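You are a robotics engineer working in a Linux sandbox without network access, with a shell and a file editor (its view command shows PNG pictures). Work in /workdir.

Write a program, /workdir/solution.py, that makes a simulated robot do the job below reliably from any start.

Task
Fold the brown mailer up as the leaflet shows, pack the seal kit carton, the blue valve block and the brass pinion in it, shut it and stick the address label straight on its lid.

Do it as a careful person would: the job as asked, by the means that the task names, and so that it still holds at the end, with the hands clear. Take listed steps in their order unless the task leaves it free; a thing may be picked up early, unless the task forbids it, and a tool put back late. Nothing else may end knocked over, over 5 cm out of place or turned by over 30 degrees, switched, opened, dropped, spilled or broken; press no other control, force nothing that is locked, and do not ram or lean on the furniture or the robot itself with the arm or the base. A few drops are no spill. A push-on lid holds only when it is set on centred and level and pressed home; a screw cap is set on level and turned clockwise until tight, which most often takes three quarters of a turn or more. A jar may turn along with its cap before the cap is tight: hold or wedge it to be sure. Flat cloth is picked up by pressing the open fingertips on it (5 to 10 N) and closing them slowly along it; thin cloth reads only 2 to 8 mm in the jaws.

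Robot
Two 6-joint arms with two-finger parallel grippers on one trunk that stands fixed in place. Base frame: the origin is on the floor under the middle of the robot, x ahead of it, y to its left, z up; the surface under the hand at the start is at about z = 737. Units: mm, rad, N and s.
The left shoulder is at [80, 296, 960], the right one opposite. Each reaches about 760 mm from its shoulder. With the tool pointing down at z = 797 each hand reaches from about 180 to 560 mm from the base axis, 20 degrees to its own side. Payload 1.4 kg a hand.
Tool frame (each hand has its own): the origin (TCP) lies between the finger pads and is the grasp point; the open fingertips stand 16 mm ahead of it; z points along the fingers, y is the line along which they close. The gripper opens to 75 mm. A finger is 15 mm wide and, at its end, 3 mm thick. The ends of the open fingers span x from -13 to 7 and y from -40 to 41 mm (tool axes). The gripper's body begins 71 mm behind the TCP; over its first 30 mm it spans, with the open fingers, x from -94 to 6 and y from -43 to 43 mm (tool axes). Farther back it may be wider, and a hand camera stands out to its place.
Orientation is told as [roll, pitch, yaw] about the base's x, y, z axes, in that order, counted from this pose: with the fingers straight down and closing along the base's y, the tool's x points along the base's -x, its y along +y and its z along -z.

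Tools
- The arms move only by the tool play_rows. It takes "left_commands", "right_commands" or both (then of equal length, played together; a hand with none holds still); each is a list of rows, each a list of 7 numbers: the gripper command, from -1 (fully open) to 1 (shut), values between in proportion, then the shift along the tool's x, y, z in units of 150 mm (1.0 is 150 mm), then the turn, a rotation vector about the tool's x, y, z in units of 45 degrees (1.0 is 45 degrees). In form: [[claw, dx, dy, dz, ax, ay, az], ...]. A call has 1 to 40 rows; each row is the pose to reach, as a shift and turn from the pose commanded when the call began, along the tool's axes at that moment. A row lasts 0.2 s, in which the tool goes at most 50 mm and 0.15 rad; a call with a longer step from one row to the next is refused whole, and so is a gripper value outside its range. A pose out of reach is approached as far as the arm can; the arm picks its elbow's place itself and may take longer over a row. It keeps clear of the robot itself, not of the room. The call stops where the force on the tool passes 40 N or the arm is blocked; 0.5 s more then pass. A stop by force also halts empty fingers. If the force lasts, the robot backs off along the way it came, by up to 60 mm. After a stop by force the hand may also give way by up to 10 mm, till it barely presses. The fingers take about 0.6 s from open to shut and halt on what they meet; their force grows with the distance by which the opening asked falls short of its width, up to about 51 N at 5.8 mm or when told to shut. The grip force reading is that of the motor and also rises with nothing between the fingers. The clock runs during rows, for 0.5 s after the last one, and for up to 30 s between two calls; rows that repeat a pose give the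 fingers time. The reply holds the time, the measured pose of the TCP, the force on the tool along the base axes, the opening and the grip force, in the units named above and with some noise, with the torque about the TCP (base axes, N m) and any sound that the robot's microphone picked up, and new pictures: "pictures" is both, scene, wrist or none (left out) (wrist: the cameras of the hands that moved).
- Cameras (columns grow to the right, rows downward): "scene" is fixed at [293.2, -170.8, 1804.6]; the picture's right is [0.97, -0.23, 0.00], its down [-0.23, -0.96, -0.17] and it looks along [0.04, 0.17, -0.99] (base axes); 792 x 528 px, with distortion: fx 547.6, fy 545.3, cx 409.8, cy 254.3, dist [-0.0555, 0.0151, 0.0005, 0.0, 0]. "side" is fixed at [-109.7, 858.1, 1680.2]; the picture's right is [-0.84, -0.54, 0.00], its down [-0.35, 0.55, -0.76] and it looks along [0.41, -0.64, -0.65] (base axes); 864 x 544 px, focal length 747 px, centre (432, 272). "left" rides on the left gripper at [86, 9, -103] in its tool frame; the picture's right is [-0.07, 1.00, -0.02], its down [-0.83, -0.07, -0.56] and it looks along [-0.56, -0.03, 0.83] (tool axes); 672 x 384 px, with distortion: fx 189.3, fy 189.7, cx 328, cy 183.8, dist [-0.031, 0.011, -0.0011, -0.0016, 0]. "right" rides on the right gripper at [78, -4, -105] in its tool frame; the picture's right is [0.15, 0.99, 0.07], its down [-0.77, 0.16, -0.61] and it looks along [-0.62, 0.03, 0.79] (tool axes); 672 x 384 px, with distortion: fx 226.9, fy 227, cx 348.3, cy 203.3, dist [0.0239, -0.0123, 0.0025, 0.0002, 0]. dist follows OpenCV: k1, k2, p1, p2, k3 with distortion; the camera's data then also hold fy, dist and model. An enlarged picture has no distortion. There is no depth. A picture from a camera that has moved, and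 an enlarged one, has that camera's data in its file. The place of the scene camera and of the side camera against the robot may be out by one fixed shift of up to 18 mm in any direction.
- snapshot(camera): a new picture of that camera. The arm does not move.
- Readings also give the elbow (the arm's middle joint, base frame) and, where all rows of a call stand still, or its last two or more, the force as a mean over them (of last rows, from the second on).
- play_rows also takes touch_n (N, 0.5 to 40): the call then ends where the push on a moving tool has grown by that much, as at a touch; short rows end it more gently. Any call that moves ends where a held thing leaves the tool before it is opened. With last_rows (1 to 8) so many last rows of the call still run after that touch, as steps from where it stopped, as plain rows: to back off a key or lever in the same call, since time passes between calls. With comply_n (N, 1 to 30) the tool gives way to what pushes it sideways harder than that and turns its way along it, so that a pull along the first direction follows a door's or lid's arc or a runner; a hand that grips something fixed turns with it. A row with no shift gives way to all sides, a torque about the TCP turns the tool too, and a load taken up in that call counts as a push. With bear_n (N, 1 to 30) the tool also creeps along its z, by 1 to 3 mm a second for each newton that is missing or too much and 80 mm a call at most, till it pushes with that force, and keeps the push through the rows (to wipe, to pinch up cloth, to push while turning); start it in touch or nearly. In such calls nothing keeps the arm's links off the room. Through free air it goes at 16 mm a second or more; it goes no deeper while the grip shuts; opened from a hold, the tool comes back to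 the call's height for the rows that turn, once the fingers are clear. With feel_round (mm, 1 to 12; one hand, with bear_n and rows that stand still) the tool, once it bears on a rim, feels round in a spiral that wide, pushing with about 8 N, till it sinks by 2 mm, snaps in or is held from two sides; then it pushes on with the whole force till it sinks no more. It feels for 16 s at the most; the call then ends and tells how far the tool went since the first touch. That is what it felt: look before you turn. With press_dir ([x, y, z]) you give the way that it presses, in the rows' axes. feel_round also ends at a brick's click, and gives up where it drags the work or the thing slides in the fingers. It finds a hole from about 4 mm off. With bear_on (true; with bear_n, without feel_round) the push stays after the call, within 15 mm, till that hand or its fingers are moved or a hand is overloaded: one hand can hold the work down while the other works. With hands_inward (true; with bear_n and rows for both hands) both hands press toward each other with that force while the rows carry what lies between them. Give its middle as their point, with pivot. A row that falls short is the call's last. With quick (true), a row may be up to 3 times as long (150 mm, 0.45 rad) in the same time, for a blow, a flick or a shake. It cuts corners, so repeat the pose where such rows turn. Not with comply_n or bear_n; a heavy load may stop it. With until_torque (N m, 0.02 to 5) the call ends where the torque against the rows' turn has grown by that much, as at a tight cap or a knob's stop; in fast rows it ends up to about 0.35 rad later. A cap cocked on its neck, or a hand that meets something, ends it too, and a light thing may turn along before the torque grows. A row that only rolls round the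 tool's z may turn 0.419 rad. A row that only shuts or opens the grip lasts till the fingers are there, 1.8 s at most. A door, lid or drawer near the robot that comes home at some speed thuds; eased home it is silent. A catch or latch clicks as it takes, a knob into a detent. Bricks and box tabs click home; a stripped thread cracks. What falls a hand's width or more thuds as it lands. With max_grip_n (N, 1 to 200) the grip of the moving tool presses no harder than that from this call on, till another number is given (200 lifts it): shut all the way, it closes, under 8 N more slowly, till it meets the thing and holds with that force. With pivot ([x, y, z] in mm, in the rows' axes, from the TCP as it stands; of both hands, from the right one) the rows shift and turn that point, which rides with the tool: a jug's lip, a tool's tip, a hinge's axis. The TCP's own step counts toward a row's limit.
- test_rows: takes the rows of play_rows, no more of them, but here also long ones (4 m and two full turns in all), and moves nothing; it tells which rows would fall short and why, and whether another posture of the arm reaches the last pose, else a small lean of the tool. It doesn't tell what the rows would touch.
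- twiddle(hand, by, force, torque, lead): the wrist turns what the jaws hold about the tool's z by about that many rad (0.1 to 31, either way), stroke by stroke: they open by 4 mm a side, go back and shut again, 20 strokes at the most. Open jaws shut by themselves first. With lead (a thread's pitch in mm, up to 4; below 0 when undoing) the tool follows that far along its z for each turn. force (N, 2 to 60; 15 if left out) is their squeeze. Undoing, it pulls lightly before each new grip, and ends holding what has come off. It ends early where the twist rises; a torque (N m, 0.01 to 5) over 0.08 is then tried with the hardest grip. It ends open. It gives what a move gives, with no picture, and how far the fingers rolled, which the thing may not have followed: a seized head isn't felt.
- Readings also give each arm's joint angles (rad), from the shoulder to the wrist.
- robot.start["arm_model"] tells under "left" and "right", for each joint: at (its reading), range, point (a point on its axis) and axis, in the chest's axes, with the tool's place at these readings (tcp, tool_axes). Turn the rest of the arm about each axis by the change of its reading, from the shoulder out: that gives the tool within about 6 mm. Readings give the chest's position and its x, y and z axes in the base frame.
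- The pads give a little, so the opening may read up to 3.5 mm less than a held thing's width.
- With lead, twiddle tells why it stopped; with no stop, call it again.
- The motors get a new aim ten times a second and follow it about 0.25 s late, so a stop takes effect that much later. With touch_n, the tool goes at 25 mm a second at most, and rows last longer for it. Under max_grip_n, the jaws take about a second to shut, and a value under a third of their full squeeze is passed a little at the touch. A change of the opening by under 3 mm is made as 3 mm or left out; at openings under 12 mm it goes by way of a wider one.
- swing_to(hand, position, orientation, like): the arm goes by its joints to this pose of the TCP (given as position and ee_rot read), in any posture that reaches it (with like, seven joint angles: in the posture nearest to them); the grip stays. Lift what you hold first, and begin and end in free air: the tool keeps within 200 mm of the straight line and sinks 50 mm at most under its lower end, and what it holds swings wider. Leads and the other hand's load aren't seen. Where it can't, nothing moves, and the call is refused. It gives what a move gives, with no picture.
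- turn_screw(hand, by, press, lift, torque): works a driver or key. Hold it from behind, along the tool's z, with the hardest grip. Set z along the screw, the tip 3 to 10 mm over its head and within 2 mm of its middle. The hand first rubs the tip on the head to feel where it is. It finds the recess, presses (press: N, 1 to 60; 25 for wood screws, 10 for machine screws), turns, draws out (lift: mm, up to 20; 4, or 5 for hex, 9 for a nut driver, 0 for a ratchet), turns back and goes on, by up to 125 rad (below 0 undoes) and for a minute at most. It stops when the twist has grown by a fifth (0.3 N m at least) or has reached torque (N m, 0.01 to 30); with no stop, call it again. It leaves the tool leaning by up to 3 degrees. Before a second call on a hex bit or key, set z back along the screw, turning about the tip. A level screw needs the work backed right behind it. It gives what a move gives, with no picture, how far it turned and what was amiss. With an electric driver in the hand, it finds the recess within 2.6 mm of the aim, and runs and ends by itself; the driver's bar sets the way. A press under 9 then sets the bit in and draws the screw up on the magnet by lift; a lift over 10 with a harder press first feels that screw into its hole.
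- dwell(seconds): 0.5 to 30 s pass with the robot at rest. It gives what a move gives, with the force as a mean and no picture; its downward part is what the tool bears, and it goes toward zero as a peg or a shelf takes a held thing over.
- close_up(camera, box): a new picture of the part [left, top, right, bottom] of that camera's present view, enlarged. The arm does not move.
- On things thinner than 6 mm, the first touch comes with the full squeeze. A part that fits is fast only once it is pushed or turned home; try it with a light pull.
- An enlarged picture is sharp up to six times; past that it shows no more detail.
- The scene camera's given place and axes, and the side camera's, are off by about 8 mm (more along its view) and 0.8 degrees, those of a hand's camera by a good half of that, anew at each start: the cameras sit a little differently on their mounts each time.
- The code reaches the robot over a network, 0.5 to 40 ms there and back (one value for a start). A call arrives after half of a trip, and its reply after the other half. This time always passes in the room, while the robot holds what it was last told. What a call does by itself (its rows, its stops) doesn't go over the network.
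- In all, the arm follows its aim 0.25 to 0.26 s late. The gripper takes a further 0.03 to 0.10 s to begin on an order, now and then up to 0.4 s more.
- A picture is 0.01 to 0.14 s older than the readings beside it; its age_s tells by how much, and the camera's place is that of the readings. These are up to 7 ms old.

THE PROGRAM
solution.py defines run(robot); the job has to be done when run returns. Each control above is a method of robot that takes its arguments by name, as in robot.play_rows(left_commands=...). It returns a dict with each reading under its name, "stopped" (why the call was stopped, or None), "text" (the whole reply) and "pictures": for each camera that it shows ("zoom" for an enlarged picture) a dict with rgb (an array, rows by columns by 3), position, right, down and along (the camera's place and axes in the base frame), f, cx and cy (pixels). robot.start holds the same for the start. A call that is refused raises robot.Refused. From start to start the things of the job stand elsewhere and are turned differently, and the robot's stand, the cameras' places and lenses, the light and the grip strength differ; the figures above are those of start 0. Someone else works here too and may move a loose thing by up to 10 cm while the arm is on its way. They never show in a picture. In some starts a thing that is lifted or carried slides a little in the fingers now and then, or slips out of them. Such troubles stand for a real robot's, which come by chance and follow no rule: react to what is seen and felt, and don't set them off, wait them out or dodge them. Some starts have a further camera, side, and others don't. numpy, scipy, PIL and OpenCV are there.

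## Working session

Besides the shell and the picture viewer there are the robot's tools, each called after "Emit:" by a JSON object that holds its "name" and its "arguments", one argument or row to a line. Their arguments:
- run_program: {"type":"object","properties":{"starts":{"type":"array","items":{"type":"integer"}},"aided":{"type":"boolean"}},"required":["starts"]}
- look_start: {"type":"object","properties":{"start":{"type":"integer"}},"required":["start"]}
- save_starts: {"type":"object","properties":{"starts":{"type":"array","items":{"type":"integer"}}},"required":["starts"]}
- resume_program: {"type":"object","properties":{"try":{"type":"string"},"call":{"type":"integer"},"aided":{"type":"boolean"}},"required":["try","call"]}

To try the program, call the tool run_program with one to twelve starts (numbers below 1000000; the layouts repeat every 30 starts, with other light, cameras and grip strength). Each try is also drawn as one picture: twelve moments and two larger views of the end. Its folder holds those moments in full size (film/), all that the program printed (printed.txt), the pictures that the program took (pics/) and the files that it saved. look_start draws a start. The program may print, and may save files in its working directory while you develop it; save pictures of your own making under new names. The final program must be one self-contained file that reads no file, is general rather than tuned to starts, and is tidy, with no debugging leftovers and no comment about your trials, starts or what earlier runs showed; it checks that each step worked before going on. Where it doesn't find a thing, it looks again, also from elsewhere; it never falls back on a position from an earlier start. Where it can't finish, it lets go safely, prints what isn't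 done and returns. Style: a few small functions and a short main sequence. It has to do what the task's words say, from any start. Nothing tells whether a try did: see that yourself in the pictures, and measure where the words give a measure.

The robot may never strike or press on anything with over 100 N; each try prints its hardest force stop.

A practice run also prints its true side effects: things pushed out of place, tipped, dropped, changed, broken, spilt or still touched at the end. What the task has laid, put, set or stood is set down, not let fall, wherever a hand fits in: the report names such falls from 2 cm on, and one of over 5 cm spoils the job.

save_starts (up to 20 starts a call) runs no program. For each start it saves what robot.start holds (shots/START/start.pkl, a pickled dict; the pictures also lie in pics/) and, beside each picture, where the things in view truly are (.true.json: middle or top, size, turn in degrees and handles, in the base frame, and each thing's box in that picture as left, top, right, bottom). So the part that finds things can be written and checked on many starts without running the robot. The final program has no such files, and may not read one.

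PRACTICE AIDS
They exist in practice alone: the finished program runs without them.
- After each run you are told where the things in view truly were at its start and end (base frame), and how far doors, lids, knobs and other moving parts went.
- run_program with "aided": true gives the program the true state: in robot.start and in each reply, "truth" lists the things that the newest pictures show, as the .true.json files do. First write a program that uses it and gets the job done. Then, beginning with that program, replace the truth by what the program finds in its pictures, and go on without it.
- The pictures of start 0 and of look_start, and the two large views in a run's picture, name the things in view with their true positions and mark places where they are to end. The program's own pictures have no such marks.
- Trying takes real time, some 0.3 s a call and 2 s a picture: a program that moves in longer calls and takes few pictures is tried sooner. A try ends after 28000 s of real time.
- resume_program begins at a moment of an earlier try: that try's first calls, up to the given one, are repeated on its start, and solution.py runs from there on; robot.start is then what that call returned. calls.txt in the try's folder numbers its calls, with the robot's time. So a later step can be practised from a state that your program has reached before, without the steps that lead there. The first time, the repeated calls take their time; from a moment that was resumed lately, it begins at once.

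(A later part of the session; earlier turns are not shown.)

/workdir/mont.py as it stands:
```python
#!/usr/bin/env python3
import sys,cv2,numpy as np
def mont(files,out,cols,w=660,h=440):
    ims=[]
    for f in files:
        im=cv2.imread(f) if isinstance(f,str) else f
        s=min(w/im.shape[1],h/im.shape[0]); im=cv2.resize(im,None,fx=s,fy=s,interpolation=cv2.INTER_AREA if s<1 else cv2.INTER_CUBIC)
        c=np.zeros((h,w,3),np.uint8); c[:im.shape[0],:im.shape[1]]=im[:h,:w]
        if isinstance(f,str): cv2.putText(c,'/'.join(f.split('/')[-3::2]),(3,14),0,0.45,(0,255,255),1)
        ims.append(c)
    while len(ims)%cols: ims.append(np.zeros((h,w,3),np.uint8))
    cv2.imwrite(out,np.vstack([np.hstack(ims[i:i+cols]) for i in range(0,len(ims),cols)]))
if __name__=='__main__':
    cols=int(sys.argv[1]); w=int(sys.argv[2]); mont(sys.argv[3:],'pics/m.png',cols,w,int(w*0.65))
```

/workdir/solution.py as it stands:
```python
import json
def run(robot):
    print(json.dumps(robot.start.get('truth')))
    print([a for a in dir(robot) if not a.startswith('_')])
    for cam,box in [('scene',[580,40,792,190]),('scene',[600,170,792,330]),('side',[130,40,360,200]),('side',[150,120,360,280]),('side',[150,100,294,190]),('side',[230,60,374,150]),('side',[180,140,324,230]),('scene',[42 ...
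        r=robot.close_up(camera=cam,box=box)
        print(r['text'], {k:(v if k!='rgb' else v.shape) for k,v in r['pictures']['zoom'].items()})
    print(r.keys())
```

View /workdir/pics/m.png

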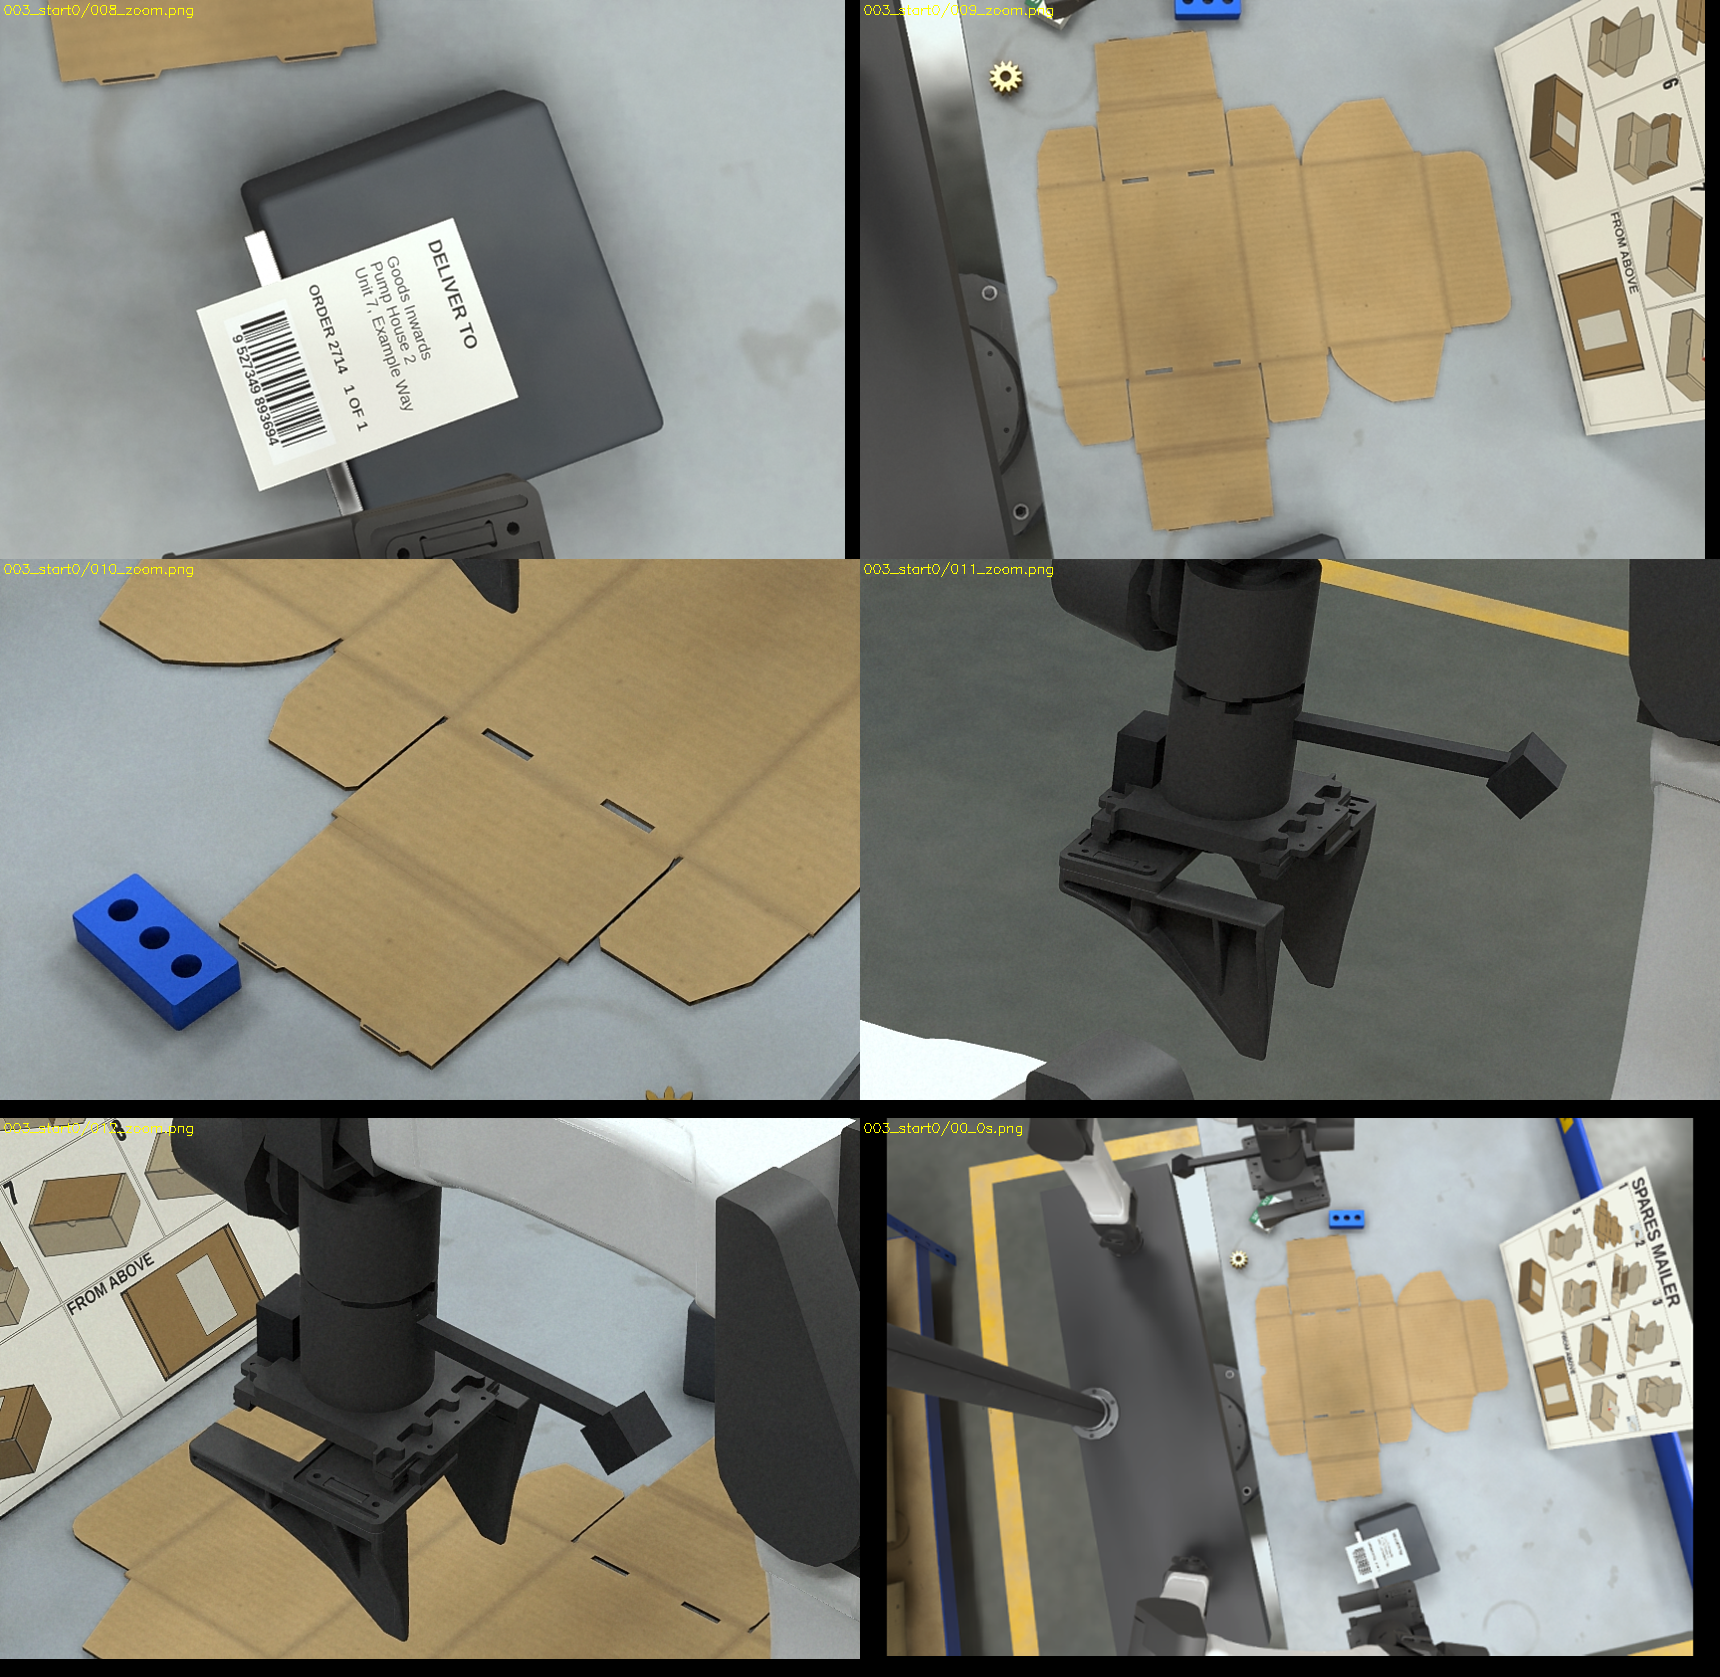

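```bash
cd /workdir; which gcc g++ cc clang; python3 -V; python3 -c "
import importlib.util as u
for m in ['matplotlib','numba','skimage','sklearn']: print(m, bool(u.find_spec(m)))"
cat > kin0.py <<'E'
import pickle,numpy as np
from scipy.spatial.transform import Rotation as Ro
np.set_printoptions(precision=3,suppress=True,linewidth=150)
for s in [0,1,2]:
  d=pickle.load(open(f'shots/{s}/start.pkl','rb'))
  print(d['chest position'],d['chest axes'],d['left_position'],d['right_position'])
  for side in ['left','right']:
    m=d['arm_model'][side]
    q=np.array([0,0,0,np.pi/2,0,np.pi/2,0])
    T=np.eye(4); out=[]
    for i in range(7):
        if i==2: continue
        a=np.array(m['axis'][i]);p=np.array(m['point'][i])
        out.append(np.r_[T[:3,:3]@p+T[:3,3],T[:3,:3]@a])
        R=Ro.from_rotvec(a/np.linalg.norm(a)*(q[i]-m['at'][i])).as_matrix()
        M=np.eye(4);M[:3,:3]=R;M[:3,3]=p-R@p;T=T@M
    if s==0 or side=='left':
        print(side);print(np.array(out));print(T[:3,:3]@m['tcp']+T[:3,3]);print(T[:3,:3]@np.array(m['tool_axes']).T, '\n', T[:3,:3]@np.array(m['tool_axes']))
E
python3 kin0.py
```

```text
Python 3.13.15
matplotlib False
numba False
skimage False
sklearn False
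[0.0, -0.1, 959.8] [[1.0, 0.0, 0.0], [0.0, 1.0, 0.0], [0.0, 0.0, 1.0]] [311.6, 238.4, 1021.7] [292.8, -412.0, 977.6]
left
[[ 60.    300.    -40.9     0.      0.     -1.   ]
 [ 80.024 300.002   0.      0.      1.      0.   ]
 [ 79.998 299.98  264.004   0.      1.     -0.   ]
 [324.985 300.002 323.978   0.      1.     -0.   ]
 [398.993 300.026 363.506   0.     -0.      1.   ]
 [434.202 299.955 323.98   -1.      0.      0.   ]]
[565.278 299.972 280.022]
[[-0.  0.  1.]
 [ 0.  1. -0.]
 [-1.  0. -0.]] 
 [[ 0.034 -0.     0.999]
 [ 0.     1.    -0.   ]
 [-0.999  0.     0.034]]
right
[[  60.    -300.     -40.9      0.       0.       1.   ]
 [  80.018 -299.991    0.       0.       1.       0.   ]
 [  80.016 -299.99   263.978    0.       1.      -0.   ]
 [ 324.995 -299.957  324.059    0.       1.      -0.   ]
 [ 398.956 -299.996  363.571    0.      -0.      -1.   ]
 [ 434.297 -300.061  324.073    1.       0.       0.   ]]
[ 565.307 -299.994  280.082]
[[ 0. -0.  1.]
 [ 0.  1.  0.]
 [-1.  0.  0.]] 
 [[ 0.004 -0.     1.   ]
 [ 0.     1.     0.   ]
 [-1.     0.     0.004]]
[0.1, 0.2, 959.9] [[1.0, -0.0001, 0.0], [0.0001, 1.0, 0.0], [0.0, 0.0, 1.0]] [265.7, 460.5, 994.3] [310.0, -123.6, 951.4]
left
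[[ 60.    300.    -40.9     0.      0.     -1.   ]
 [ 80.002 299.993  -0.     -0.      1.      0.   ]
 [ 79.955 299.975 264.021  -0.      1.      0.   ]
 [325.026 299.973 324.013  -0.      1.      0.   ]
 [399.045 300.045 363.479   0.      0.      1.   ]
 [434.332 300.04  324.041  -1.     -0.      0.   ]]
[565.333 300.009 280.009]
[[ 0. -0.  1.]
 [ 0.  1.  0.]
 [-1.  0. -0.]] 
 [[-0.    -0.     1.   ]
 [ 0.     1.     0.   ]
 [-1.     0.    -0.001]]
[-0.1, -0.1, 959.8] [[1.0, 0.0, 0.0], [0.0, 1.0, 0.0], [0.0, 0.0, 1.0]] [231.0, 496.6, 999.9] [317.7, -90.6, 958.0]
left
[[ 60.    300.    -40.9     0.      0.     -1.   ]
 [ 80.039 299.964  -0.      0.      1.      0.   ]
 [ 80.005 300.007 263.975   0.      1.      0.   ]
 [324.956 300.    324.016   0.      1.      0.   ]
 [398.939 300.006 363.594  -0.      0.      1.   ]
 [434.263 299.98  324.008  -1.      0.     -0.   ]]
[565.315 299.999 280.022]
[[ 0.  0.  1.]
 [-0.  1. -0.]
 [-1. -0.  0.]] 
 [[ 0.002  0.     1.   ]
 [-0.     1.    -0.   ]
 [-1.    -0.     0.002]]which: no gcc in (/usr/local/sbin:/usr/local/bin:/usr/sbin:/usr/bin:/sbin:/bin)
which: no g++ in (/usr/local/sbin:/usr/local/bin:/usr/sbin:/usr/bin:/sbin:/bin)
which: no cc in (/usr/local/sbin:/usr/local/bin:/usr/sbin:/usr/bin:/sbin:/bin)
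which: no clang in (/usr/local/sbin:/usr/local/bin:/usr/sbin:/usr/bin:/sbin:/bin)
```

```bash
cd /workdir; mkdir -p src exp; cat > src/kin.py <<'E'
import numpy as np
import cv2
from scipy.spatial.transform import Rotation
from scipy import ndimage, optimize

SIDES = ("left", "right")
SIGN = {"left": 1, "right": -1}
X, Y, Z = np.eye(3)
DOWN = np.diag([-1.0, 1.0, -1.0])
JOINT_RANGE = np.array([[-2.583, 3.019], [-1.536, 2.059], [0.035, 3.054], [-1.536, 1.536], [0.035, 3.107], [-2.059, 2.059]])


def vec(*a):
    return np.array(a, float)


def unit(v):
    return np.asarray(v, float) / np.linalg.norm(v)


def rot(axis, degrees):
    return Rotation.from_rotvec(unit(axis) * np.radians(degrees)).as_matrix()


def joints(side, p, R):
    """Joint angles that put the TCP at this pose, or None if the arm is too short."""
    s = SIGN[side]
    w = p - 166.3 * R[:, 2] - 44 * R[:, 0] - vec(60, 300 * s, 960)
    pan = np.arctan2(w[1], w[0])
    out, across = vec(np.cos(pan), np.sin(pan), 0), vec(-np.sin(pan), np.cos(pan), 0)
    pitch = np.arctan2(-R[2, 2], R[:, 2] @ out)
    swing = np.arcsin(np.clip(R[:, 2] @ across, -1, 1))
    r, h = w @ out - 20 - 74 * np.cos(pitch), w[2] + 74 * np.sin(pitch)
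    upper, fore, d = 264.0, np.hypot(245, 60), np.hypot(r, h)
    if d >= upper + fore:
        return None
    shoulder = np.arctan2(r, h) - np.arccos((upper ** 2 + d ** 2 - fore ** 2) / (2 * upper * d))
    elbow = np.pi - np.arccos((upper ** 2 + fore ** 2 - d ** 2) / (2 * upper * fore)) + np.arctan2(60, 245)
    under = -np.sin(pitch) * out - np.cos(pitch) * Z
    roll = np.arctan2(-under @ R[:, 1], under @ R[:, 0])
    return vec(-s * pan, shoulder, elbow, pitch - shoulder - elbow + np.pi / 2, np.pi / 2 + s * swing, -s * roll)
E
cat > t.py <<'E'
exec(open('src/kin.py').read())
import pickle
np.set_printoptions(precision=3,suppress=True,linewidth=150)
for s in range(4):
  d=pickle.load(open(f'shots/{s}/start.pkl','rb'))
  for side in SIDES:
    R=Rotation.from_euler('xyz',d[side+'_ee_rot']).as_matrix()@DOWN
    print(joints(side,np.array(d[side+'_position']),R),d[side+'_joint angles'],d[side+'_ee_rot'])
E
python3 t.py
cat > exp/e1.py <<'E'
import time
def run(robot):
    def P(n,r): print('==',n,round(time.time()-t0,1)); print(r['text']); print('truth' in r, len(r.get('truth',[])))
    t0=time.time()
    P('swing',robot.swing_to(hand='left',position=[380,60,850],orientation=[0,0,0]))
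    P('test',robot.test_rows(left_commands=[[1,0,0,0.3,0,0,0],[1,-4,0,0.3,0,0,0]]))
    P('shut',robot.play_rows(left_commands=[[1,0,0,0,0,0,0]]*3,pictures='both'))
    P('down',robot.play_rows(left_commands=[[1,0,0,k*20/150,0,0,0] for k in range(1,5)],pictures='both'))
    for k in range(12):
        r=robot.play_rows(left_commands=[[1,0,0,3/150,0,0,0]]*3)
        print(770-3*(k+1),r['t'],r['left_position'],r['left_ee_rot'],r['left_ft_force'],r['left_torque'],r['stopped'],round(time.time()-t0,1))
    P('dwell',robot.dwell(seconds=10))
    P('up',robot.play_rows(left_commands=[[1,0,0,-k*20/150,0,0,0] for k in range(1,4)]))
    P('touch',robot.play_rows(left_commands=[[1,0,0,k*5/150,0,0,0] for k in range(1,16)],touch_n=4))
    P('test',robot.test_rows(left_commands=[[1,0,0,0.3,0,0,0],[1,-4,0,0.3,0,0,0]]))
    P('still',robot.play_rows(left_commands=[[1,0,0,0,0,0,0]]*3))
    P('bear',robot.play_rows(left_commands=[[1,0,0,0,0,0,0]]*8,bear_n=8,bear_on=True))
    P('up',robot.play_rows(left_commands=[[1,0,0,-k*20/150,0,0,0] for k in range(1,4)]))
    P('snap',robot.snapshot(camera='scene'))
    P('snap',robot.snapshot(camera='left'))
    P('zoom',robot.close_up(camera='left',box=[250,130,420,250]))
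E
cat src/kin.py exp/e1.py > solution.py
```

```text
[0.207 0.141 1.511 1.507 1.572 0.205] [0.206, 0.141, 0.0, 1.511, 1.506, 1.573, 0.206] [0.005, 0.017, -0.002]
[-0.379  0.098  1.732  1.309  1.582 -0.377] [-0.379, 0.098, 0.0, 1.731, 1.309, 1.581, -0.377] [-0.011, 0.002, -0.002]
[-0.565  0.088  1.677  1.369  1.583 -0.561] [-0.565, 0.089, 0.0, 1.677, 1.368, 1.583, -0.56] [0.014, 0.0, 0.004]
[0.538 0.266 1.635 1.231 1.565 0.535] [0.538, 0.265, 0.0, 1.635, 1.23, 1.566, 0.534] [0.01, -0.005, 0.003]
[-0.734  0.065  1.679  1.386  1.583 -0.73 ] [-0.735, 0.066, 0.0, 1.677, 1.388, 1.583, -0.731] [0.016, 0.0, 0.004]
[0.606 0.386 1.453 1.32  1.568 0.601] [0.606, 0.386, 0.0, 1.452, 1.319, 1.567, 0.6] [-0.007, 0.016, 0.005]
[-0.687  0.074  1.606  1.453  1.584 -0.686] [-0.688, 0.073, 0.0, 1.607, 1.454, 1.583, -0.688] [0.016, 0.002, 0.002]
[0.727 0.215 1.494 1.435 1.563 0.724] [0.728, 0.216, 0.0, 1.494, 1.435, 1.564, 0.724] [0.004, 0.007, 0.003]
```

Emit:
{"name": "run_program", "arguments": {
  "starts": [0],
  "aided": true
}}

```text
start 0: the program ran to its end; ended at 34 s after 26 calls; force stops 0; side effects: none; picture: runs/004_start0/film.png
truly, at the start (base frame, mm): brown mailer middle [382.0, 15.0, 739.0], turned -96.0 degrees; seal kit carton middle [328.0, 345.0, 746.0], turned 45.0 degrees; brown mailer inside top [386.0, 15.0, 740.0], turned -96.0 degrees; blue valve block middle [481.0, 296.0, 745.0], turned -13.0 degrees; brass pinion middle [250.0, 260.0, 745.0], turned 61.0 degrees; address label middle [371.0, -345.0, 812.0], turned -84.0 degrees; label feeder middle [406.0, -342.0, 775.0], turned -84.0 degrees; brown mailer left front ear middle [297.0, 161.0, 739.0], turned to -0.0 degrees (shut 90.0, open 0.0); brown mailer left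 inner wall middle [408.0, 238.0, 739.0], turned to 0.0 degrees (shut 90.0, open 0.0); brown mailer left wall top middle [403.0, 199.0, 739.0], turned to 0.0 degrees (shut 90.0, open 0.0); brown mailer left outer wall middle [399.0, 160.0, 739.0], turned to 0.0 degrees (shut 90.0, open 0.0); brown mailer right inner wall middle [357.0, -207.0, 739.0], turned to 0.0 degrees (shut 90.0, open 0.0); brown mailer right wall top middle [362.0, -168.0, 739.0], turned to 0.0 degrees (shut 90.0, open 0.0); brown mailer front wall middle [280.0, 27.0, 739.0], turned to 0.0 degrees (shut 90.0, open 0.0); brown mailer left back ear middle [499.0, 138.0, 739.0], turned to 0.0 degrees (shut 90.0, open 0.0); brown mailer right outer wall middle [366.0, -129.0, 739.0], turned to -0.0 degrees (shut 90.0, open 0.0)
truly, at the end (base frame, mm): brown mailer middle [382.0, 15.0, 739.0], turned -96.0 degrees; seal kit carton middle [328.0, 345.0, 746.0], turned 45.0 degrees; brown mailer inside top [386.0, 15.0, 740.0], turned -96.0 degrees; blue valve block middle [481.0, 296.0, 745.0], turned -13.0 degrees; brass pinion middle [250.0, 260.0, 745.0], turned 61.0 degrees; address label middle [371.0, -345.0, 812.0], turned -84.0 degrees; brown mailer front wall middle [280.0, 27.0, 739.0], turned to 0.0 degrees (shut 90.0, open 0.0); brown mailer left outer wall middle [399.0, 160.0, 739.0], turned to 0.0 degrees (shut 90.0, open 0.0); brown mailer back wall middle [485.0, 4.0, 739.0], turned to -0.0 degrees (shut 90.0, open 0.0); brown mailer left front ear middle [297.0, 161.0, 739.0], turned to -0.0 degrees (shut 90.0, open 0.0); brown mailer left back ear middle [499.0, 138.0, 739.0], turned to 0.0 degrees (shut 90.0, open 0.0); brown mailer left wall top middle [403.0, 199.0, 739.0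], turned to -0.0 degrees (shut 90.0, open 0.0); brown mailer right outer wall middle [366.0, -129.0, 739.0], turned to -0.0 degrees (shut 90.0, open 0.0); brown mailer left inner wall middle [408.0, 238.0, 739.0], turned to -0.0 degrees (shut 90.0, open 0.0); brown mailer right front ear middle [266.0, -107.0, 739.0], turned to 0.0 degrees (shut 90.0, open 0.0); brown mailer right back ear middle [468.0, -130.0, 739.0], turned to -0.0 degrees (shut 90.0, open 0.0)
truly, parts that move: brown mailer left front ear turns from 90 (shut) to 0 (open) degrees: -0 at the start, -0 to -0 on the way, -0 at the end; brown mailer left inner wall turns from 90 (shut) to 0 (open) degrees: 0 at the start, 0 to 0 on the way, -0 at the end; brown mailer left wall top turns from 90 (shut) to 0 (open) degrees: 0 at the start, 0 to 0 on the way, -0 at the end; brown mailer left outer wall turns from 90 (shut) to 0 (open) degrees: 0 at the start, 0 to 0 on the way, 0 at the end; brown mailer right inner wall turns from 90 (shut) to 0 (open) degrees: 0 at the start, 0 to 0 on the way, 0 at the end; brown mailer right wall top turns from 90 (shut) to 0 (open) degrees: 0 at the start, 0 to 0 on the way, 0 at the end; brown mailer front wall turns from 90 (shut) to 0 (open) degrees: 0 at the start, 0 to 0 on the way, 0 at the end; brown mailer left back ear turns from 90 (shut) to 0 (open) degrees: 0 at the start, 0 to 0 on the way, 0 at the end
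3]
left_mean force: [0.82, -0.14, -0.13]
left_torque: [-0.01, 0.03, -0.05]
left_grip_width: 0.0
left_finger_force: 35.8
left_joint angles: [0.585, 0.803, 0.0, 1.468, 0.869, 1.567, 0.579]
left_elbow: [235.1, 184.2, 1143.0]
right_position: [292.9, -412.0, 977.6]
right_ee_rot: [-0.011, 0.002, -0.002]
right_ft_force: [1.0, -0.1, 0.3]
right_mean force: [0.18, 0.01, 0.05]
right_torque: [-0.02, -0.01, 0.0]
right_grip_width: 74.9
right_finger_force: 0.1
right_joint angles: [-0.379, 0.098, 0.0, 1.731, 1.309, 1.581, -0.377]
right_elbow: [103.0, -316.9, 1223.0]
left joints allow a turn about the tool's z of: [2.793, -1.396]
chest position: [0.0, -0.1, 959.8]
chest axes: [[1.0, 0.0, 0.0], [0.0, 1.0, 0.0], [0.0, 0.0, 1.0]]
True 16
== bear 46.7
t: 33.2
left_position: [380.4, 58.4, 768.5]
left_ee_rot: [-0.007, -0.005, -0.003]
left_ft_force: [-0.9, -0.6, 0.6]
left_mean force: [-1.03, 0.75, 2.35]
left_still pressing with: 8
left_torque: [0.01, 0.03, -0.02]
left_grip_width: 0.0
left_finger_force: 35.7
left_joint angles: [0.585, 0.843, 0.0, 1.494, 0.796, 1.567, 0.581]
left_elbow: [241.1, 180.0, 1136.0]
right_position: [292.9, -412.0, 977.6]
right_ee_rot: [-0.011, 0.002, -0.002]
right_ft_force: [0.7, -0.5, 0.8]
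right_mean force: [0.06, -0.05, -0.1]
right_torque: [-0.01, 0.02, 0.02]
right_grip_width: 74.9
right_finger_force: 0.1
right_joint angles: [-0.379, 0.098, 0.0, 1.731, 1.309, 1.581, -0.377]
right_elbow: [103.0, -316.9, 1223.0]
left joints allow a turn about the tool's z of: [2.793, -1.396]
chest position: [0.0, -0.1, 959.8]
chest axes: [[1.0, 0.0, 0.0], [0.0, 1.0, 0.0], [0.0, 0.0, 1.0]]
True 16
== up 48.0
t: 34.3
left_position: [377.1, 60.8, 823.3]
left_ee_rot: [0.0, 0.005, -0.005]
left_ft_force: [-4.2, 2.5, -2.0]
left_torque: [-0.06, -0.05, 0.0]
left_grip_width: 0.0
left_finger_force: 35.1
left_joint angles: [0.585, 0.745, 0.0, 1.435, 0.967, 1.567, 0.579]
left_elbow: [225.9, 190.1, 1154.1]
right_position: [292.9, -412.0, 977.6]
right_ee_rot: [-0.011, 0.002, -0.002]
right_ft_force: [0.1, 1.7, -1.0]
right_torque: [0.02, -0.04, 0.02]
right_grip_width: 74.9
right_finger_force: 0.0
right_joint angles: [-0.379, 0.098, 0.0, 1.731, 1.309, 1.581, -0.377]
right_elbow: [103.0, -316.9, 1223.0]
left joints allow a turn about the tool's z of: [2.793, -1.396]
chest position: [0.0, -0.1, 959.8]
chest axes: [[1.0, 0.0, 0.0], [0.0, 1.0, 0.0], [0.0, 0.0, 1.0]]
True 16
== snap 48.9
taken
True 16
== snap 49.5
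taken
True 16
== zoom 50.0
3.17 times; it has an f, cx and cy of its own
True 16
```

```bash
cd /workdir; grep -v -E "^(right_|chest|left_elbow|left_grip|left_finger|left_joint)" runs/004*/printed.txt
```

```text
== swing 0.8
t: 1.1
left_position: [377.0, 62.6, 847.9]
left_ee_rot: [0.005, 0.016, -0.004]
left_ft_force: [-5.5, 3.5, -0.8]
left_torque: [0.03, 0.06, -0.06]
True 16
== test 0.9
left hand would fall short: row 2 (row 2: the arm can't take that pose from this posture; short by 493.0 mm and 0.0 rad; no clear posture reaches the last pose from here)
True 16
== shut 3.2
t: 2.7
left_position: [379.1, 59.9, 848.7]
left_ee_rot: [0.002, 0.002, -0.003]
left_ft_force: [1.6, -1.2, -0.2]
left_mean force: [0.27, -0.37, -0.44]
left_torque: [0.0, -0.02, 0.0]
left joints allow a turn about the tool's z of: [2.793, -1.396]
True 16
== down 5.1
t: 4.0
left_position: [381.4, 58.3, 776.1]
left_ee_rot: [-0.005, -0.005, -0.002]
left_ft_force: [1.2, -0.7, 3.1]
left_torque: [0.05, 0.09, 0.03]
left joints allow a turn about the tool's z of: [2.793, -1.396]
True 16
767 5.2 [380.8, 58.8, 771.2] [-0.002, 0.0, -0.002] [-0.3, -0.4, 0.7] [0.0, 0.02, 0.02] None 5.9
764 6.3 [380.8, 58.9, 768.8] [-0.004, -0.003, -0.002] [0.4, 0.2, 0.7] [0.0, -0.03, 0.02] None 6.6
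761 7.4 [380.4, 58.9, 765.4] [-0.004, -0.003, -0.002] [0.7, -0.6, 0.3] [0.01, 0.0, 0.02] None 7.3
758 8.5 [380.6, 58.3, 762.0] [-0.004, -0.003, -0.002] [0.3, -1.0, 1.1] [0.01, 0.01, 0.02] None 8.1
755 9.7 [380.5, 59.1, 758.7] [-0.004, -0.003, -0.002] [-0.3, -0.5, 1.6] [0.0, 0.05, 0.06] None 8.8
752 10.8 [380.5, 59.5, 758.1] [-0.005, -0.005, -0.002] [0.9, -1.2, 2.4] [0.06, -0.03, -0.01] None 11.3
749 11.9 [380.3, 59.2, 758.0] [-0.005, -0.005, -0.002] [-2.1, 0.5, 2.9] [-0.07, -0.09, -0.01] None 13.9
746 13.1 [380.2, 59.0, 757.9] [-0.005, -0.005, -0.003] [-3.6, 1.6, 4.4] [0.01, -0.04, -0.01] None 16.4
743 14.2 [380.2, 59.1, 757.8] [-0.005, -0.003, -0.003] [-2.8, 2.4, 6.5] [0.0, -0.15, 0.02] None 18.5
740 15.3 [380.3, 59.2, 757.7] [-0.005, -0.003, -0.002] [-2.4, 2.0, 7.8] [0.03, -0.03, 0.05] None 20.5
737 16.4 [380.1, 59.0, 757.6] [-0.005, -0.003, -0.003] [-3.5, 2.8, 8.9] [-0.04, -0.12, 0.03] None 23.0
734 17.6 [380.0, 58.8, 757.4] [-0.005, -0.003, -0.003] [-4.7, 3.4, 9.8] [-0.02, -0.08, 0.03] None 24.9
== dwell 42.1
t: 28.1
left_position: [380.0, 58.8, 757.4]
left_ee_rot: [-0.005, -0.003, -0.003]
left_ft_force: [-3.5, 2.6, 9.4]
left_mean force: [-4.34, 3.02, 10.23]
left_torque: [0.07, -0.06, 0.02]
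True 16
== up 43.9
t: 29.2
left_position: [378.3, 59.7, 791.8]
left_ee_rot: [0.0, 0.006, -0.005]
left_ft_force: [0.1, 0.7, -0.8]
left_torque: [-0.02, -0.06, 0.0]
left joints allow a turn about the tool's z of: [2.793, -1.396]
True 16
== touch 44.4
t: 29.9
left_position: [378.4, 59.8, 791.6]
left_ee_rot: [-0.002, 0.006, -0.005]
left_ft_force: [-0.2, -0.6, -0.7]
left_torque: [0.04, 0.0, 0.01]
left joints allow a turn about the tool's z of: [2.793, -1.396]
stopped in row 1 (left hand): the force on the tool changed by as much as was asked; the commanded pose now lies on the row's line, as far along as the tool got
True 16
== test 44.5
left hand would fall short: row 2 (row 2: the arm can't take that pose from this posture; short by 485.0 mm and 0.0 rad; no clear posture reaches the last pose from here)
True 16
== still 45.2
t: 31.0
left_position: [379.7, 58.9, 791.2]
left_ee_rot: [-0.004, 0.0, -0.005]
left_ft_force: [1.0, -0.8, -0.3]
left_mean force: [0.82, -0.14, -0.13]
left_torque: [-0.01, 0.03, -0.05]
left joints allow a turn about the tool's z of: [2.793, -1.396]
True 16
== bear 46.7
t: 33.2
left_position: [380.4, 58.4, 768.5]
left_ee_rot: [-0.007, -0.005, -0.003]
left_ft_force: [-0.9, -0.6, 0.6]
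left_mean force: [-1.03, 0.75, 2.35]
left_still pressing with: 8
left_torque: [0.01, 0.03, -0.02]
left joints allow a turn about the tool's z of: [2.793, -1.396]
True 16
== up 48.0
t: 34.3
left_position: [377.1, 60.8, 823.3]
left_ee_rot: [0.0, 0.005, -0.005]
left_ft_force: [-4.2, 2.5, -2.0]
left_torque: [-0.06, -0.05, 0.0]
left joints allow a turn about the tool's z of: [2.793, -1.396]
True 16
== snap 48.9
taken
True 16
== snap 49.5
taken
True 16
== zoom 50.0
3.17 times; it has an f, cx and cy of its own
True 16
```

```bash
cd /workdir; P=runs/004_start0/pics; ls $P | tr '\n' ' '; ./mont.py 2 860 $P/002_left.png $P/002_side.png $P/001_left.png $P/005_zoom.png
```

```text
000_left.json 000_left.png 000_right.json 000_right.png 000_scene.json 000_scene.png 000_side.json 000_side.png 003_left.json 003_left.png 003_scene.json 003_scene.png 004_left.json 004_left.png 004_scene.json 004_scene.png 028_scene.json 028_scene.png 029_left.json 029_left.png 030_zoom.json 030_zoom.png [ WARN:0@0.006] global loadsave.cpp:275 findDecoder imread_('runs/004_start0/pics/002_left.png'): can't open/read file: check file path/integrity
Traceback (most recent call last):
  File "/workdir/./mont.py", line 14, in <module>
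    cols=int(sys.argv[1]); w=int(sys.argv[2]); mont(sys.argv[3:],'pics/m.png',cols,w,int(w*0.65))
                                               ~~~~^^^^^^^^^^^^^^^^^^^^^^^^^^^^^^^^^^^^^^^^^^^^^^
  File "/workdir/./mont.py", line 7, in mont
    s=min(w/im.shape[1],h/im.shape[0]); im=cv2.resize(im,None,fx=s,fy=s,interpolation=cv2.INTER_AREA if s<1 else cv2.INTER_CUBIC)
            ^^^^^^^^
AttributeError: 'NoneType' object has no attribute 'shape'
```

View /workdir/pics/m.png

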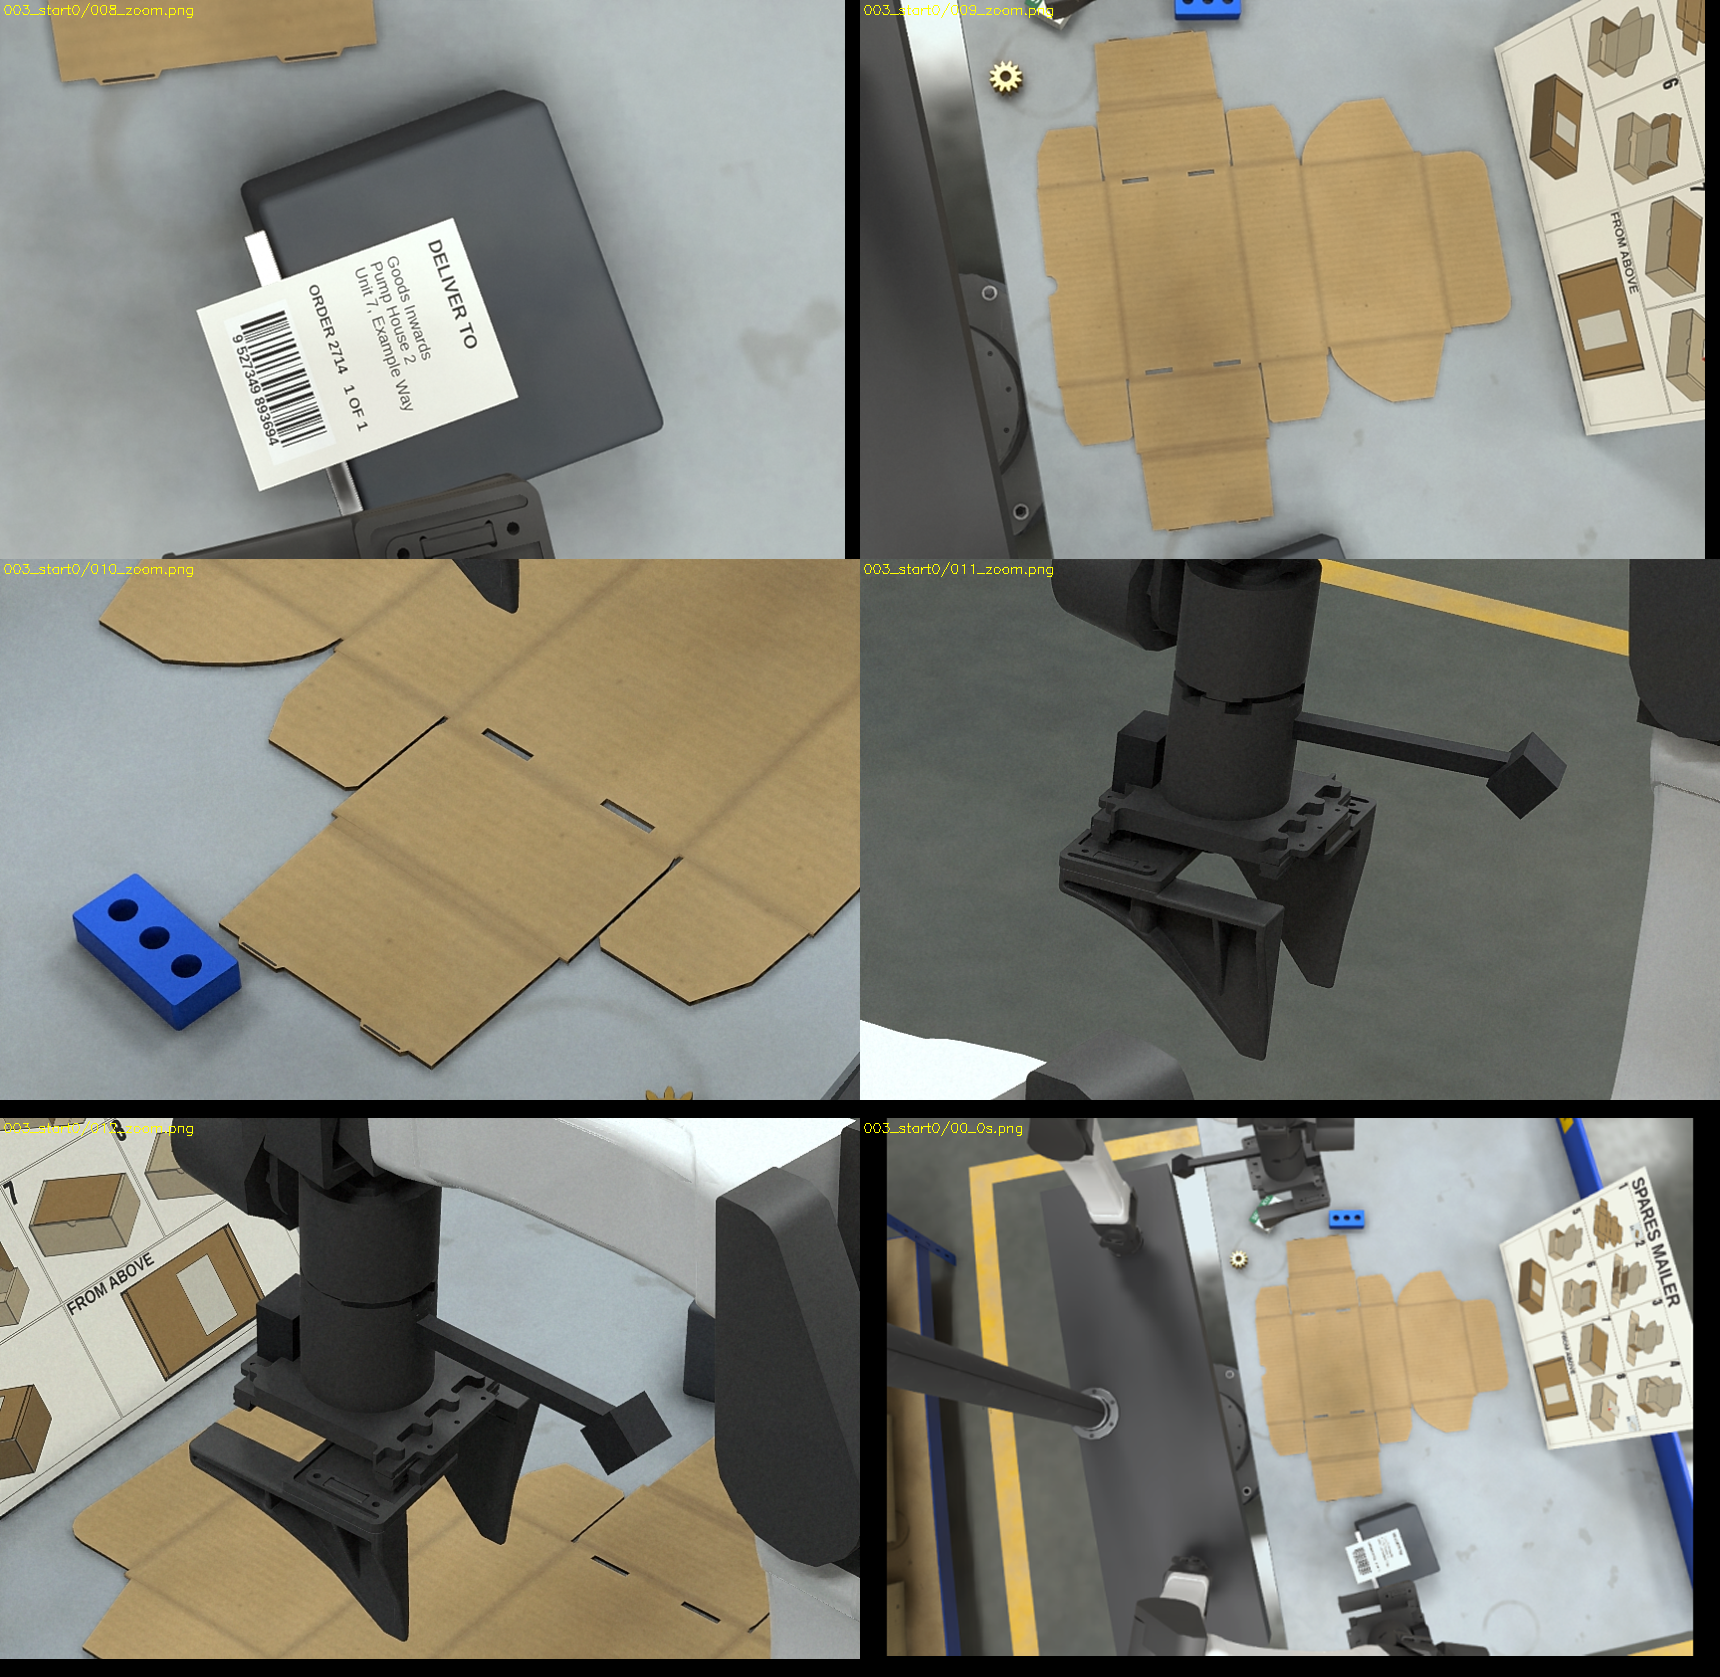

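```bash
cd /workdir; cat > src/motion.py <<'E'


TIP = vec(-2, 0, 16)


class Failed(Exception):
    """A step could not be done."""


def attitude(pointing, camera_side):
    """Tool axes with the fingers along `pointing` and the hand camera toward `camera_side`."""
    z = unit(pointing)
    y = unit(np.cross(z, camera_side))
    return np.column_stack([np.cross(y, z), y, z])


def to(p=None, R=None, gap=None, speed=150, wait=0):
    """A waypoint of the fingertips; what is left out stays as it is."""
    return dict(p=p, R=R, gap=gap, speed=speed, wait=wait)


class Hand:
    def __init__(self, side, reading):
        self.side, self.sign, self.gap = side, SIGN[side], 75.0
        self.read(reading)
        self.p, self.R = self.at, self.axes

    def read(self, reading):
        self.axes = Rotation.from_euler("xyz", reading[self.side + "_ee_rot"]).as_matrix() @ DOWN
        self.at = vec(*reading[self.side + "_position"]) + self.axes @ TIP
        self.width = reading[self.side + "_grip_width"]
        self.force = vec(*reading[self.side + "_ft_force"])

    def steps(self, waypoints):
        """One (place, axes, gap) for each row along the waypoints."""
        p, R, gap, out = self.p, self.R, self.gap, []
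        for w in waypoints:
            p1, R1 = (p if w["p"] is None else w["p"]), (R if w["R"] is None else w["R"])
            gap = gap if w["gap"] is None else w["gap"]
            turn = Rotation.from_matrix(R.T @ R1).as_rotvec()
            n = max(1, int(np.ceil(max(np.linalg.norm(p1 - p) / (0.2 * w["speed"]), np.linalg.norm(turn) / 0.14))))
            out += [(p + (p1 - p) * k / n, R @ Rotation.from_rotvec(turn * k / n).as_matrix(), gap) for k in range(1, n + 1)]
            out += out[-1:] * w["wait"]
            p, R = p1, R1
        return out

    def row(self, p, R, gap):
        shift = self.R.T @ (p - R @ TIP - self.p + self.R @ TIP) / 150
        turn = Rotation.from_matrix(self.R.T @ R).as_rotvec() / (np.pi / 4)
        return [float(v) for v in (1 - gap / 37.5, *shift, *turn)]


class Arms:
    def __init__(self, robot):
        self.robot, self.reply = robot, robot.start
        self.left, self.right = self.hands = [Hand(side, robot.start) for side in SIDES]

    def note(self, reply):
        self.reply = reply
        for hand in self.hands:
            hand.read(reply)

    def swing(self, hand, p, R):
        angles = Rotation.from_matrix(R @ DOWN).as_euler("xyz")
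        self.note(self.robot.swing_to(hand=hand.side, position=(p - R @ TIP).tolist(), orientation=angles.tolist()))
        hand.p, hand.R = p, R

    def move(self, paths):
        """Plays {hand: waypoints} together."""
        steps = {hand: hand.steps(path) for hand, path in paths.items()}
        count = max(map(len, steps.values()))
        steps = {hand: s + s[-1:] * (count - len(s)) for hand, s in steps.items()}
        for first in range(0, count, 40):
            part = {hand: s[first:first + 40] for hand, s in steps.items()}
            self.note(self.robot.play_rows(**{h.side + "_commands": [h.row(*step) for step in s] for h, s in part.items()}))
            for hand, s in part.items():
                hand.p, hand.R, hand.gap = s[-1]
            if self.reply["stopped"]:
                raise Failed(self.reply["stopped"])

    def go(self, hand, *waypoints):
        self.move({hand: waypoints})


class Frame:
    """A level frame: an origin and a heading in degrees."""

    def __init__(self, origin, heading):
        self.origin, self.heading, self.R = vec(*origin), heading, rot(Z, heading)

    def __call__(self, *p):
        return self.origin + np.squeeze(np.array(p, float)) @ self.R.T

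    def local(self, p):
        return (p - self.origin) @ self.R
E
cat > src/dev.py <<'E'


import time, json
np.set_printoptions(precision=1, suppress=True, linewidth=200)
T0 = time.time()
TRUTH = {}
NPIC = [0]
def log(*a):
    with open('log.txt', 'a') as f: print(*a, file=f)
def short(n): return ''.join(w[0] for w in n.replace('brown mailer ', '').split()).upper()
def truth(reply):
    now = {t['name']: t for t in reply.get('truth', [])}
    TRUTH.update(now)
    return now
def true_box(A):
    m = truth(A.reply).get('brown mailer') or TRUTH['brown mailer']
    return Frame([m['centre'][0], m['centre'][1], m['centre'][2] - 1.5], m['yaw'] + 90)
def state(A, tag='', B=None):
    now = truth(A.reply)
    m = now.get('brown mailer', {})
    loc = (lambda p: B.local(p)) if B else (lambda p: p)
    snd = [l for l in A.reply['text'].split('\n') if not l.startswith(('left', 'right', 'chest', 't:')) or 'short' in l]
    log(f"[{tag}] t={A.reply.get('t')} rt={time.time()-T0:.0f}", ' '.join(f"{h.side[0]}:{loc(h.at)} e{loc(h.p)-loc(h.at)} F{np.round(h.force)}" for h in A.hands), snd or '')
    log('      ', m.get('centre'), m.get('yaw'), m.get('tilt'), ' '.join(f"{short(n)}={t['now']:.0f}" for n, t in sorted(now.items()) if 'now' in t))
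def proj(c, P):
    d = np.atleast_2d(P) - c['position']; z = d @ c['along']
    return np.c_[c['cx'] + c['f'] * (d @ c['right']) / z, c['cy'] + c['f'] * (d @ c['down']) / z]
CAMS = {}
def shot(A, p, size=220, cam='side', tag=''):
    if cam not in CAMS: CAMS[cam] = A.robot.snapshot(camera=cam)['pictures'][cam]
    c = CAMS[cam]; u = proj(c, p)[0]; r = size * c['f'] / ((p - c['position']) @ c['along']); H, W = c['rgb'].shape[:2]
    box = [int(max(0, u[0] - r)), int(max(0, u[1] - r * .63)), int(min(W, u[0] + r)), int(min(H, u[1] + r * .63))]
    rep = A.robot.close_up(camera=cam, box=box)
    im = np.ascontiguousarray(rep['pictures']['zoom']['rgb'][:, :, ::-1]); NPIC[0] += 1
    cv2.putText(im, tag, (5, 50), 0, 0.9, (0, 0, 255), 2)
    cv2.imwrite(f's{NPIC[0]:02d}.jpg', im)
E
cat > exp/e2.py <<'E'

def run(robot):
    A=Arms(robot); L,R=A.hands
    B=true_box(A); z0=B.origin[2]
    RL=attitude(-Z,vec(-1,1,0)); RR=attitude(-Z,vec(-1,-1,0))
    A.swing(R,B(0,-140,120),B.R@RR); A.swing(L,B(0,140,120),B.R@RL)
    A.move({h:[to(B(0,140*h.sign,20),gap=0),to(B(0,140*h.sign,-8),speed=60)] for h in A.hands}); state(A,'press',B)
    G=Frame([330,0,z0],0)
    A.move({h:[to(G(0,140*h.sign,-8),G.R@r,speed=50)] for h,r in ((L,RL),(R,RR))}); state(A,'drag',G)
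    A.move({h:[to(G(0,140*h.sign,40))] for h in A.hands}); state(A,'up',G)
    B=true_box(A)
    shot(A,B(0,0,40),300)
    A.move({R:[to(B(30,-60,40)),to(B(30,-60,-22),speed=80)],L:[to(B(-95,178,40),B.R@DOWN),to(B(-95,178,-4),speed=60)]}); state(A,'hold',B)
    A.go(L,to(B(-95,161,-3),speed=30)); state(A,'edge',B); shot(A,B(-95,150,20),100,tag='edge')
    def arc(a,r): return B(-95,105+3+r*np.cos(np.radians(a)),r*np.sin(np.radians(a)))
    for a in (15,30,45):
        A.go(L,to(arc(a,53),speed=30)); state(A,f'a{a}',B)
    shot(A,B(-95,150,20),100,tag='45')
    A.go(L,to(B(-95,110,38),speed=60)); state(A,'90',B); shot(A,B(-95,150,20),100,tag='90')
    A.go(L,to(B(-95,180,38))); state(A,'rel',B)
    A.go(L,to(B(-95,110,45)),to(B(-95,70,38),speed=60)); state(A,'135',B)
    A.go(L,to(B(-95,110,50)),to(B(-95,180,50))); state(A,'rel',B)
    A.note(robot.dwell(seconds=5)); state(A,'5s',B)
    shot(A,B(-95,150,20),100,tag='rel')
    RF=attitude(-Z,Y)
    A.go(L,to(B(-160,180,60)),to(B(-155,60,40),B.R@RF),to(B(-155,60,-4),speed=60)); state(A,'fw',B)
    A.go(L,to(B(-135,60,-3),speed=30)); state(A,'edge',B)
    def arc(a,r): return B(-66.5-3-r*np.cos(np.radians(a)),60,r*np.sin(np.radians(a)))
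    for a in (15,30,45):
        A.go(L,to(arc(a,65),speed=30)); state(A,f'a{a}',B)
    shot(A,B(-60,50,30),200,tag='45')
    A.go(L,to(B(-71,60,48),speed=60)); state(A,'90',B)
    A.go(L,to(B(-150,60,48))); state(A,'rel',B)
    A.go(L,to(B(-71,60,55)),to(B(-30,60,48),speed=60)); state(A,'130',B)
    A.go(L,to(B(-71,60,60)),to(B(-150,60,60))); state(A,'rel',B)
    A.note(robot.dwell(seconds=5)); state(A,'5s',B)
    shot(A,B(-60,50,30),200,tag='rel')
    log(json.dumps(A.reply['truth']))
E
cat > mk <<'E'
#!/bin/bash
cd /workdir; cat src/kin.py src/motion.py src/dev.py "$@" > solution.py; python3 -m py_compile solution.py; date
E
cat > last <<'E'
#!/bin/bash
cd /workdir; d=$(ls -d runs/* | tail -1); echo $d; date; cut -c1-260 $(find $d -name log.txt); f=$(find $d -name 's[0-9]*.jpg' | sort); [ -n "$f" ] && ./mont.py ${1:-3} ${2:-520} $f
E
chmod +x mk last; ./mk exp/e2.py
```

```text
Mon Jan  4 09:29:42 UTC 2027
```

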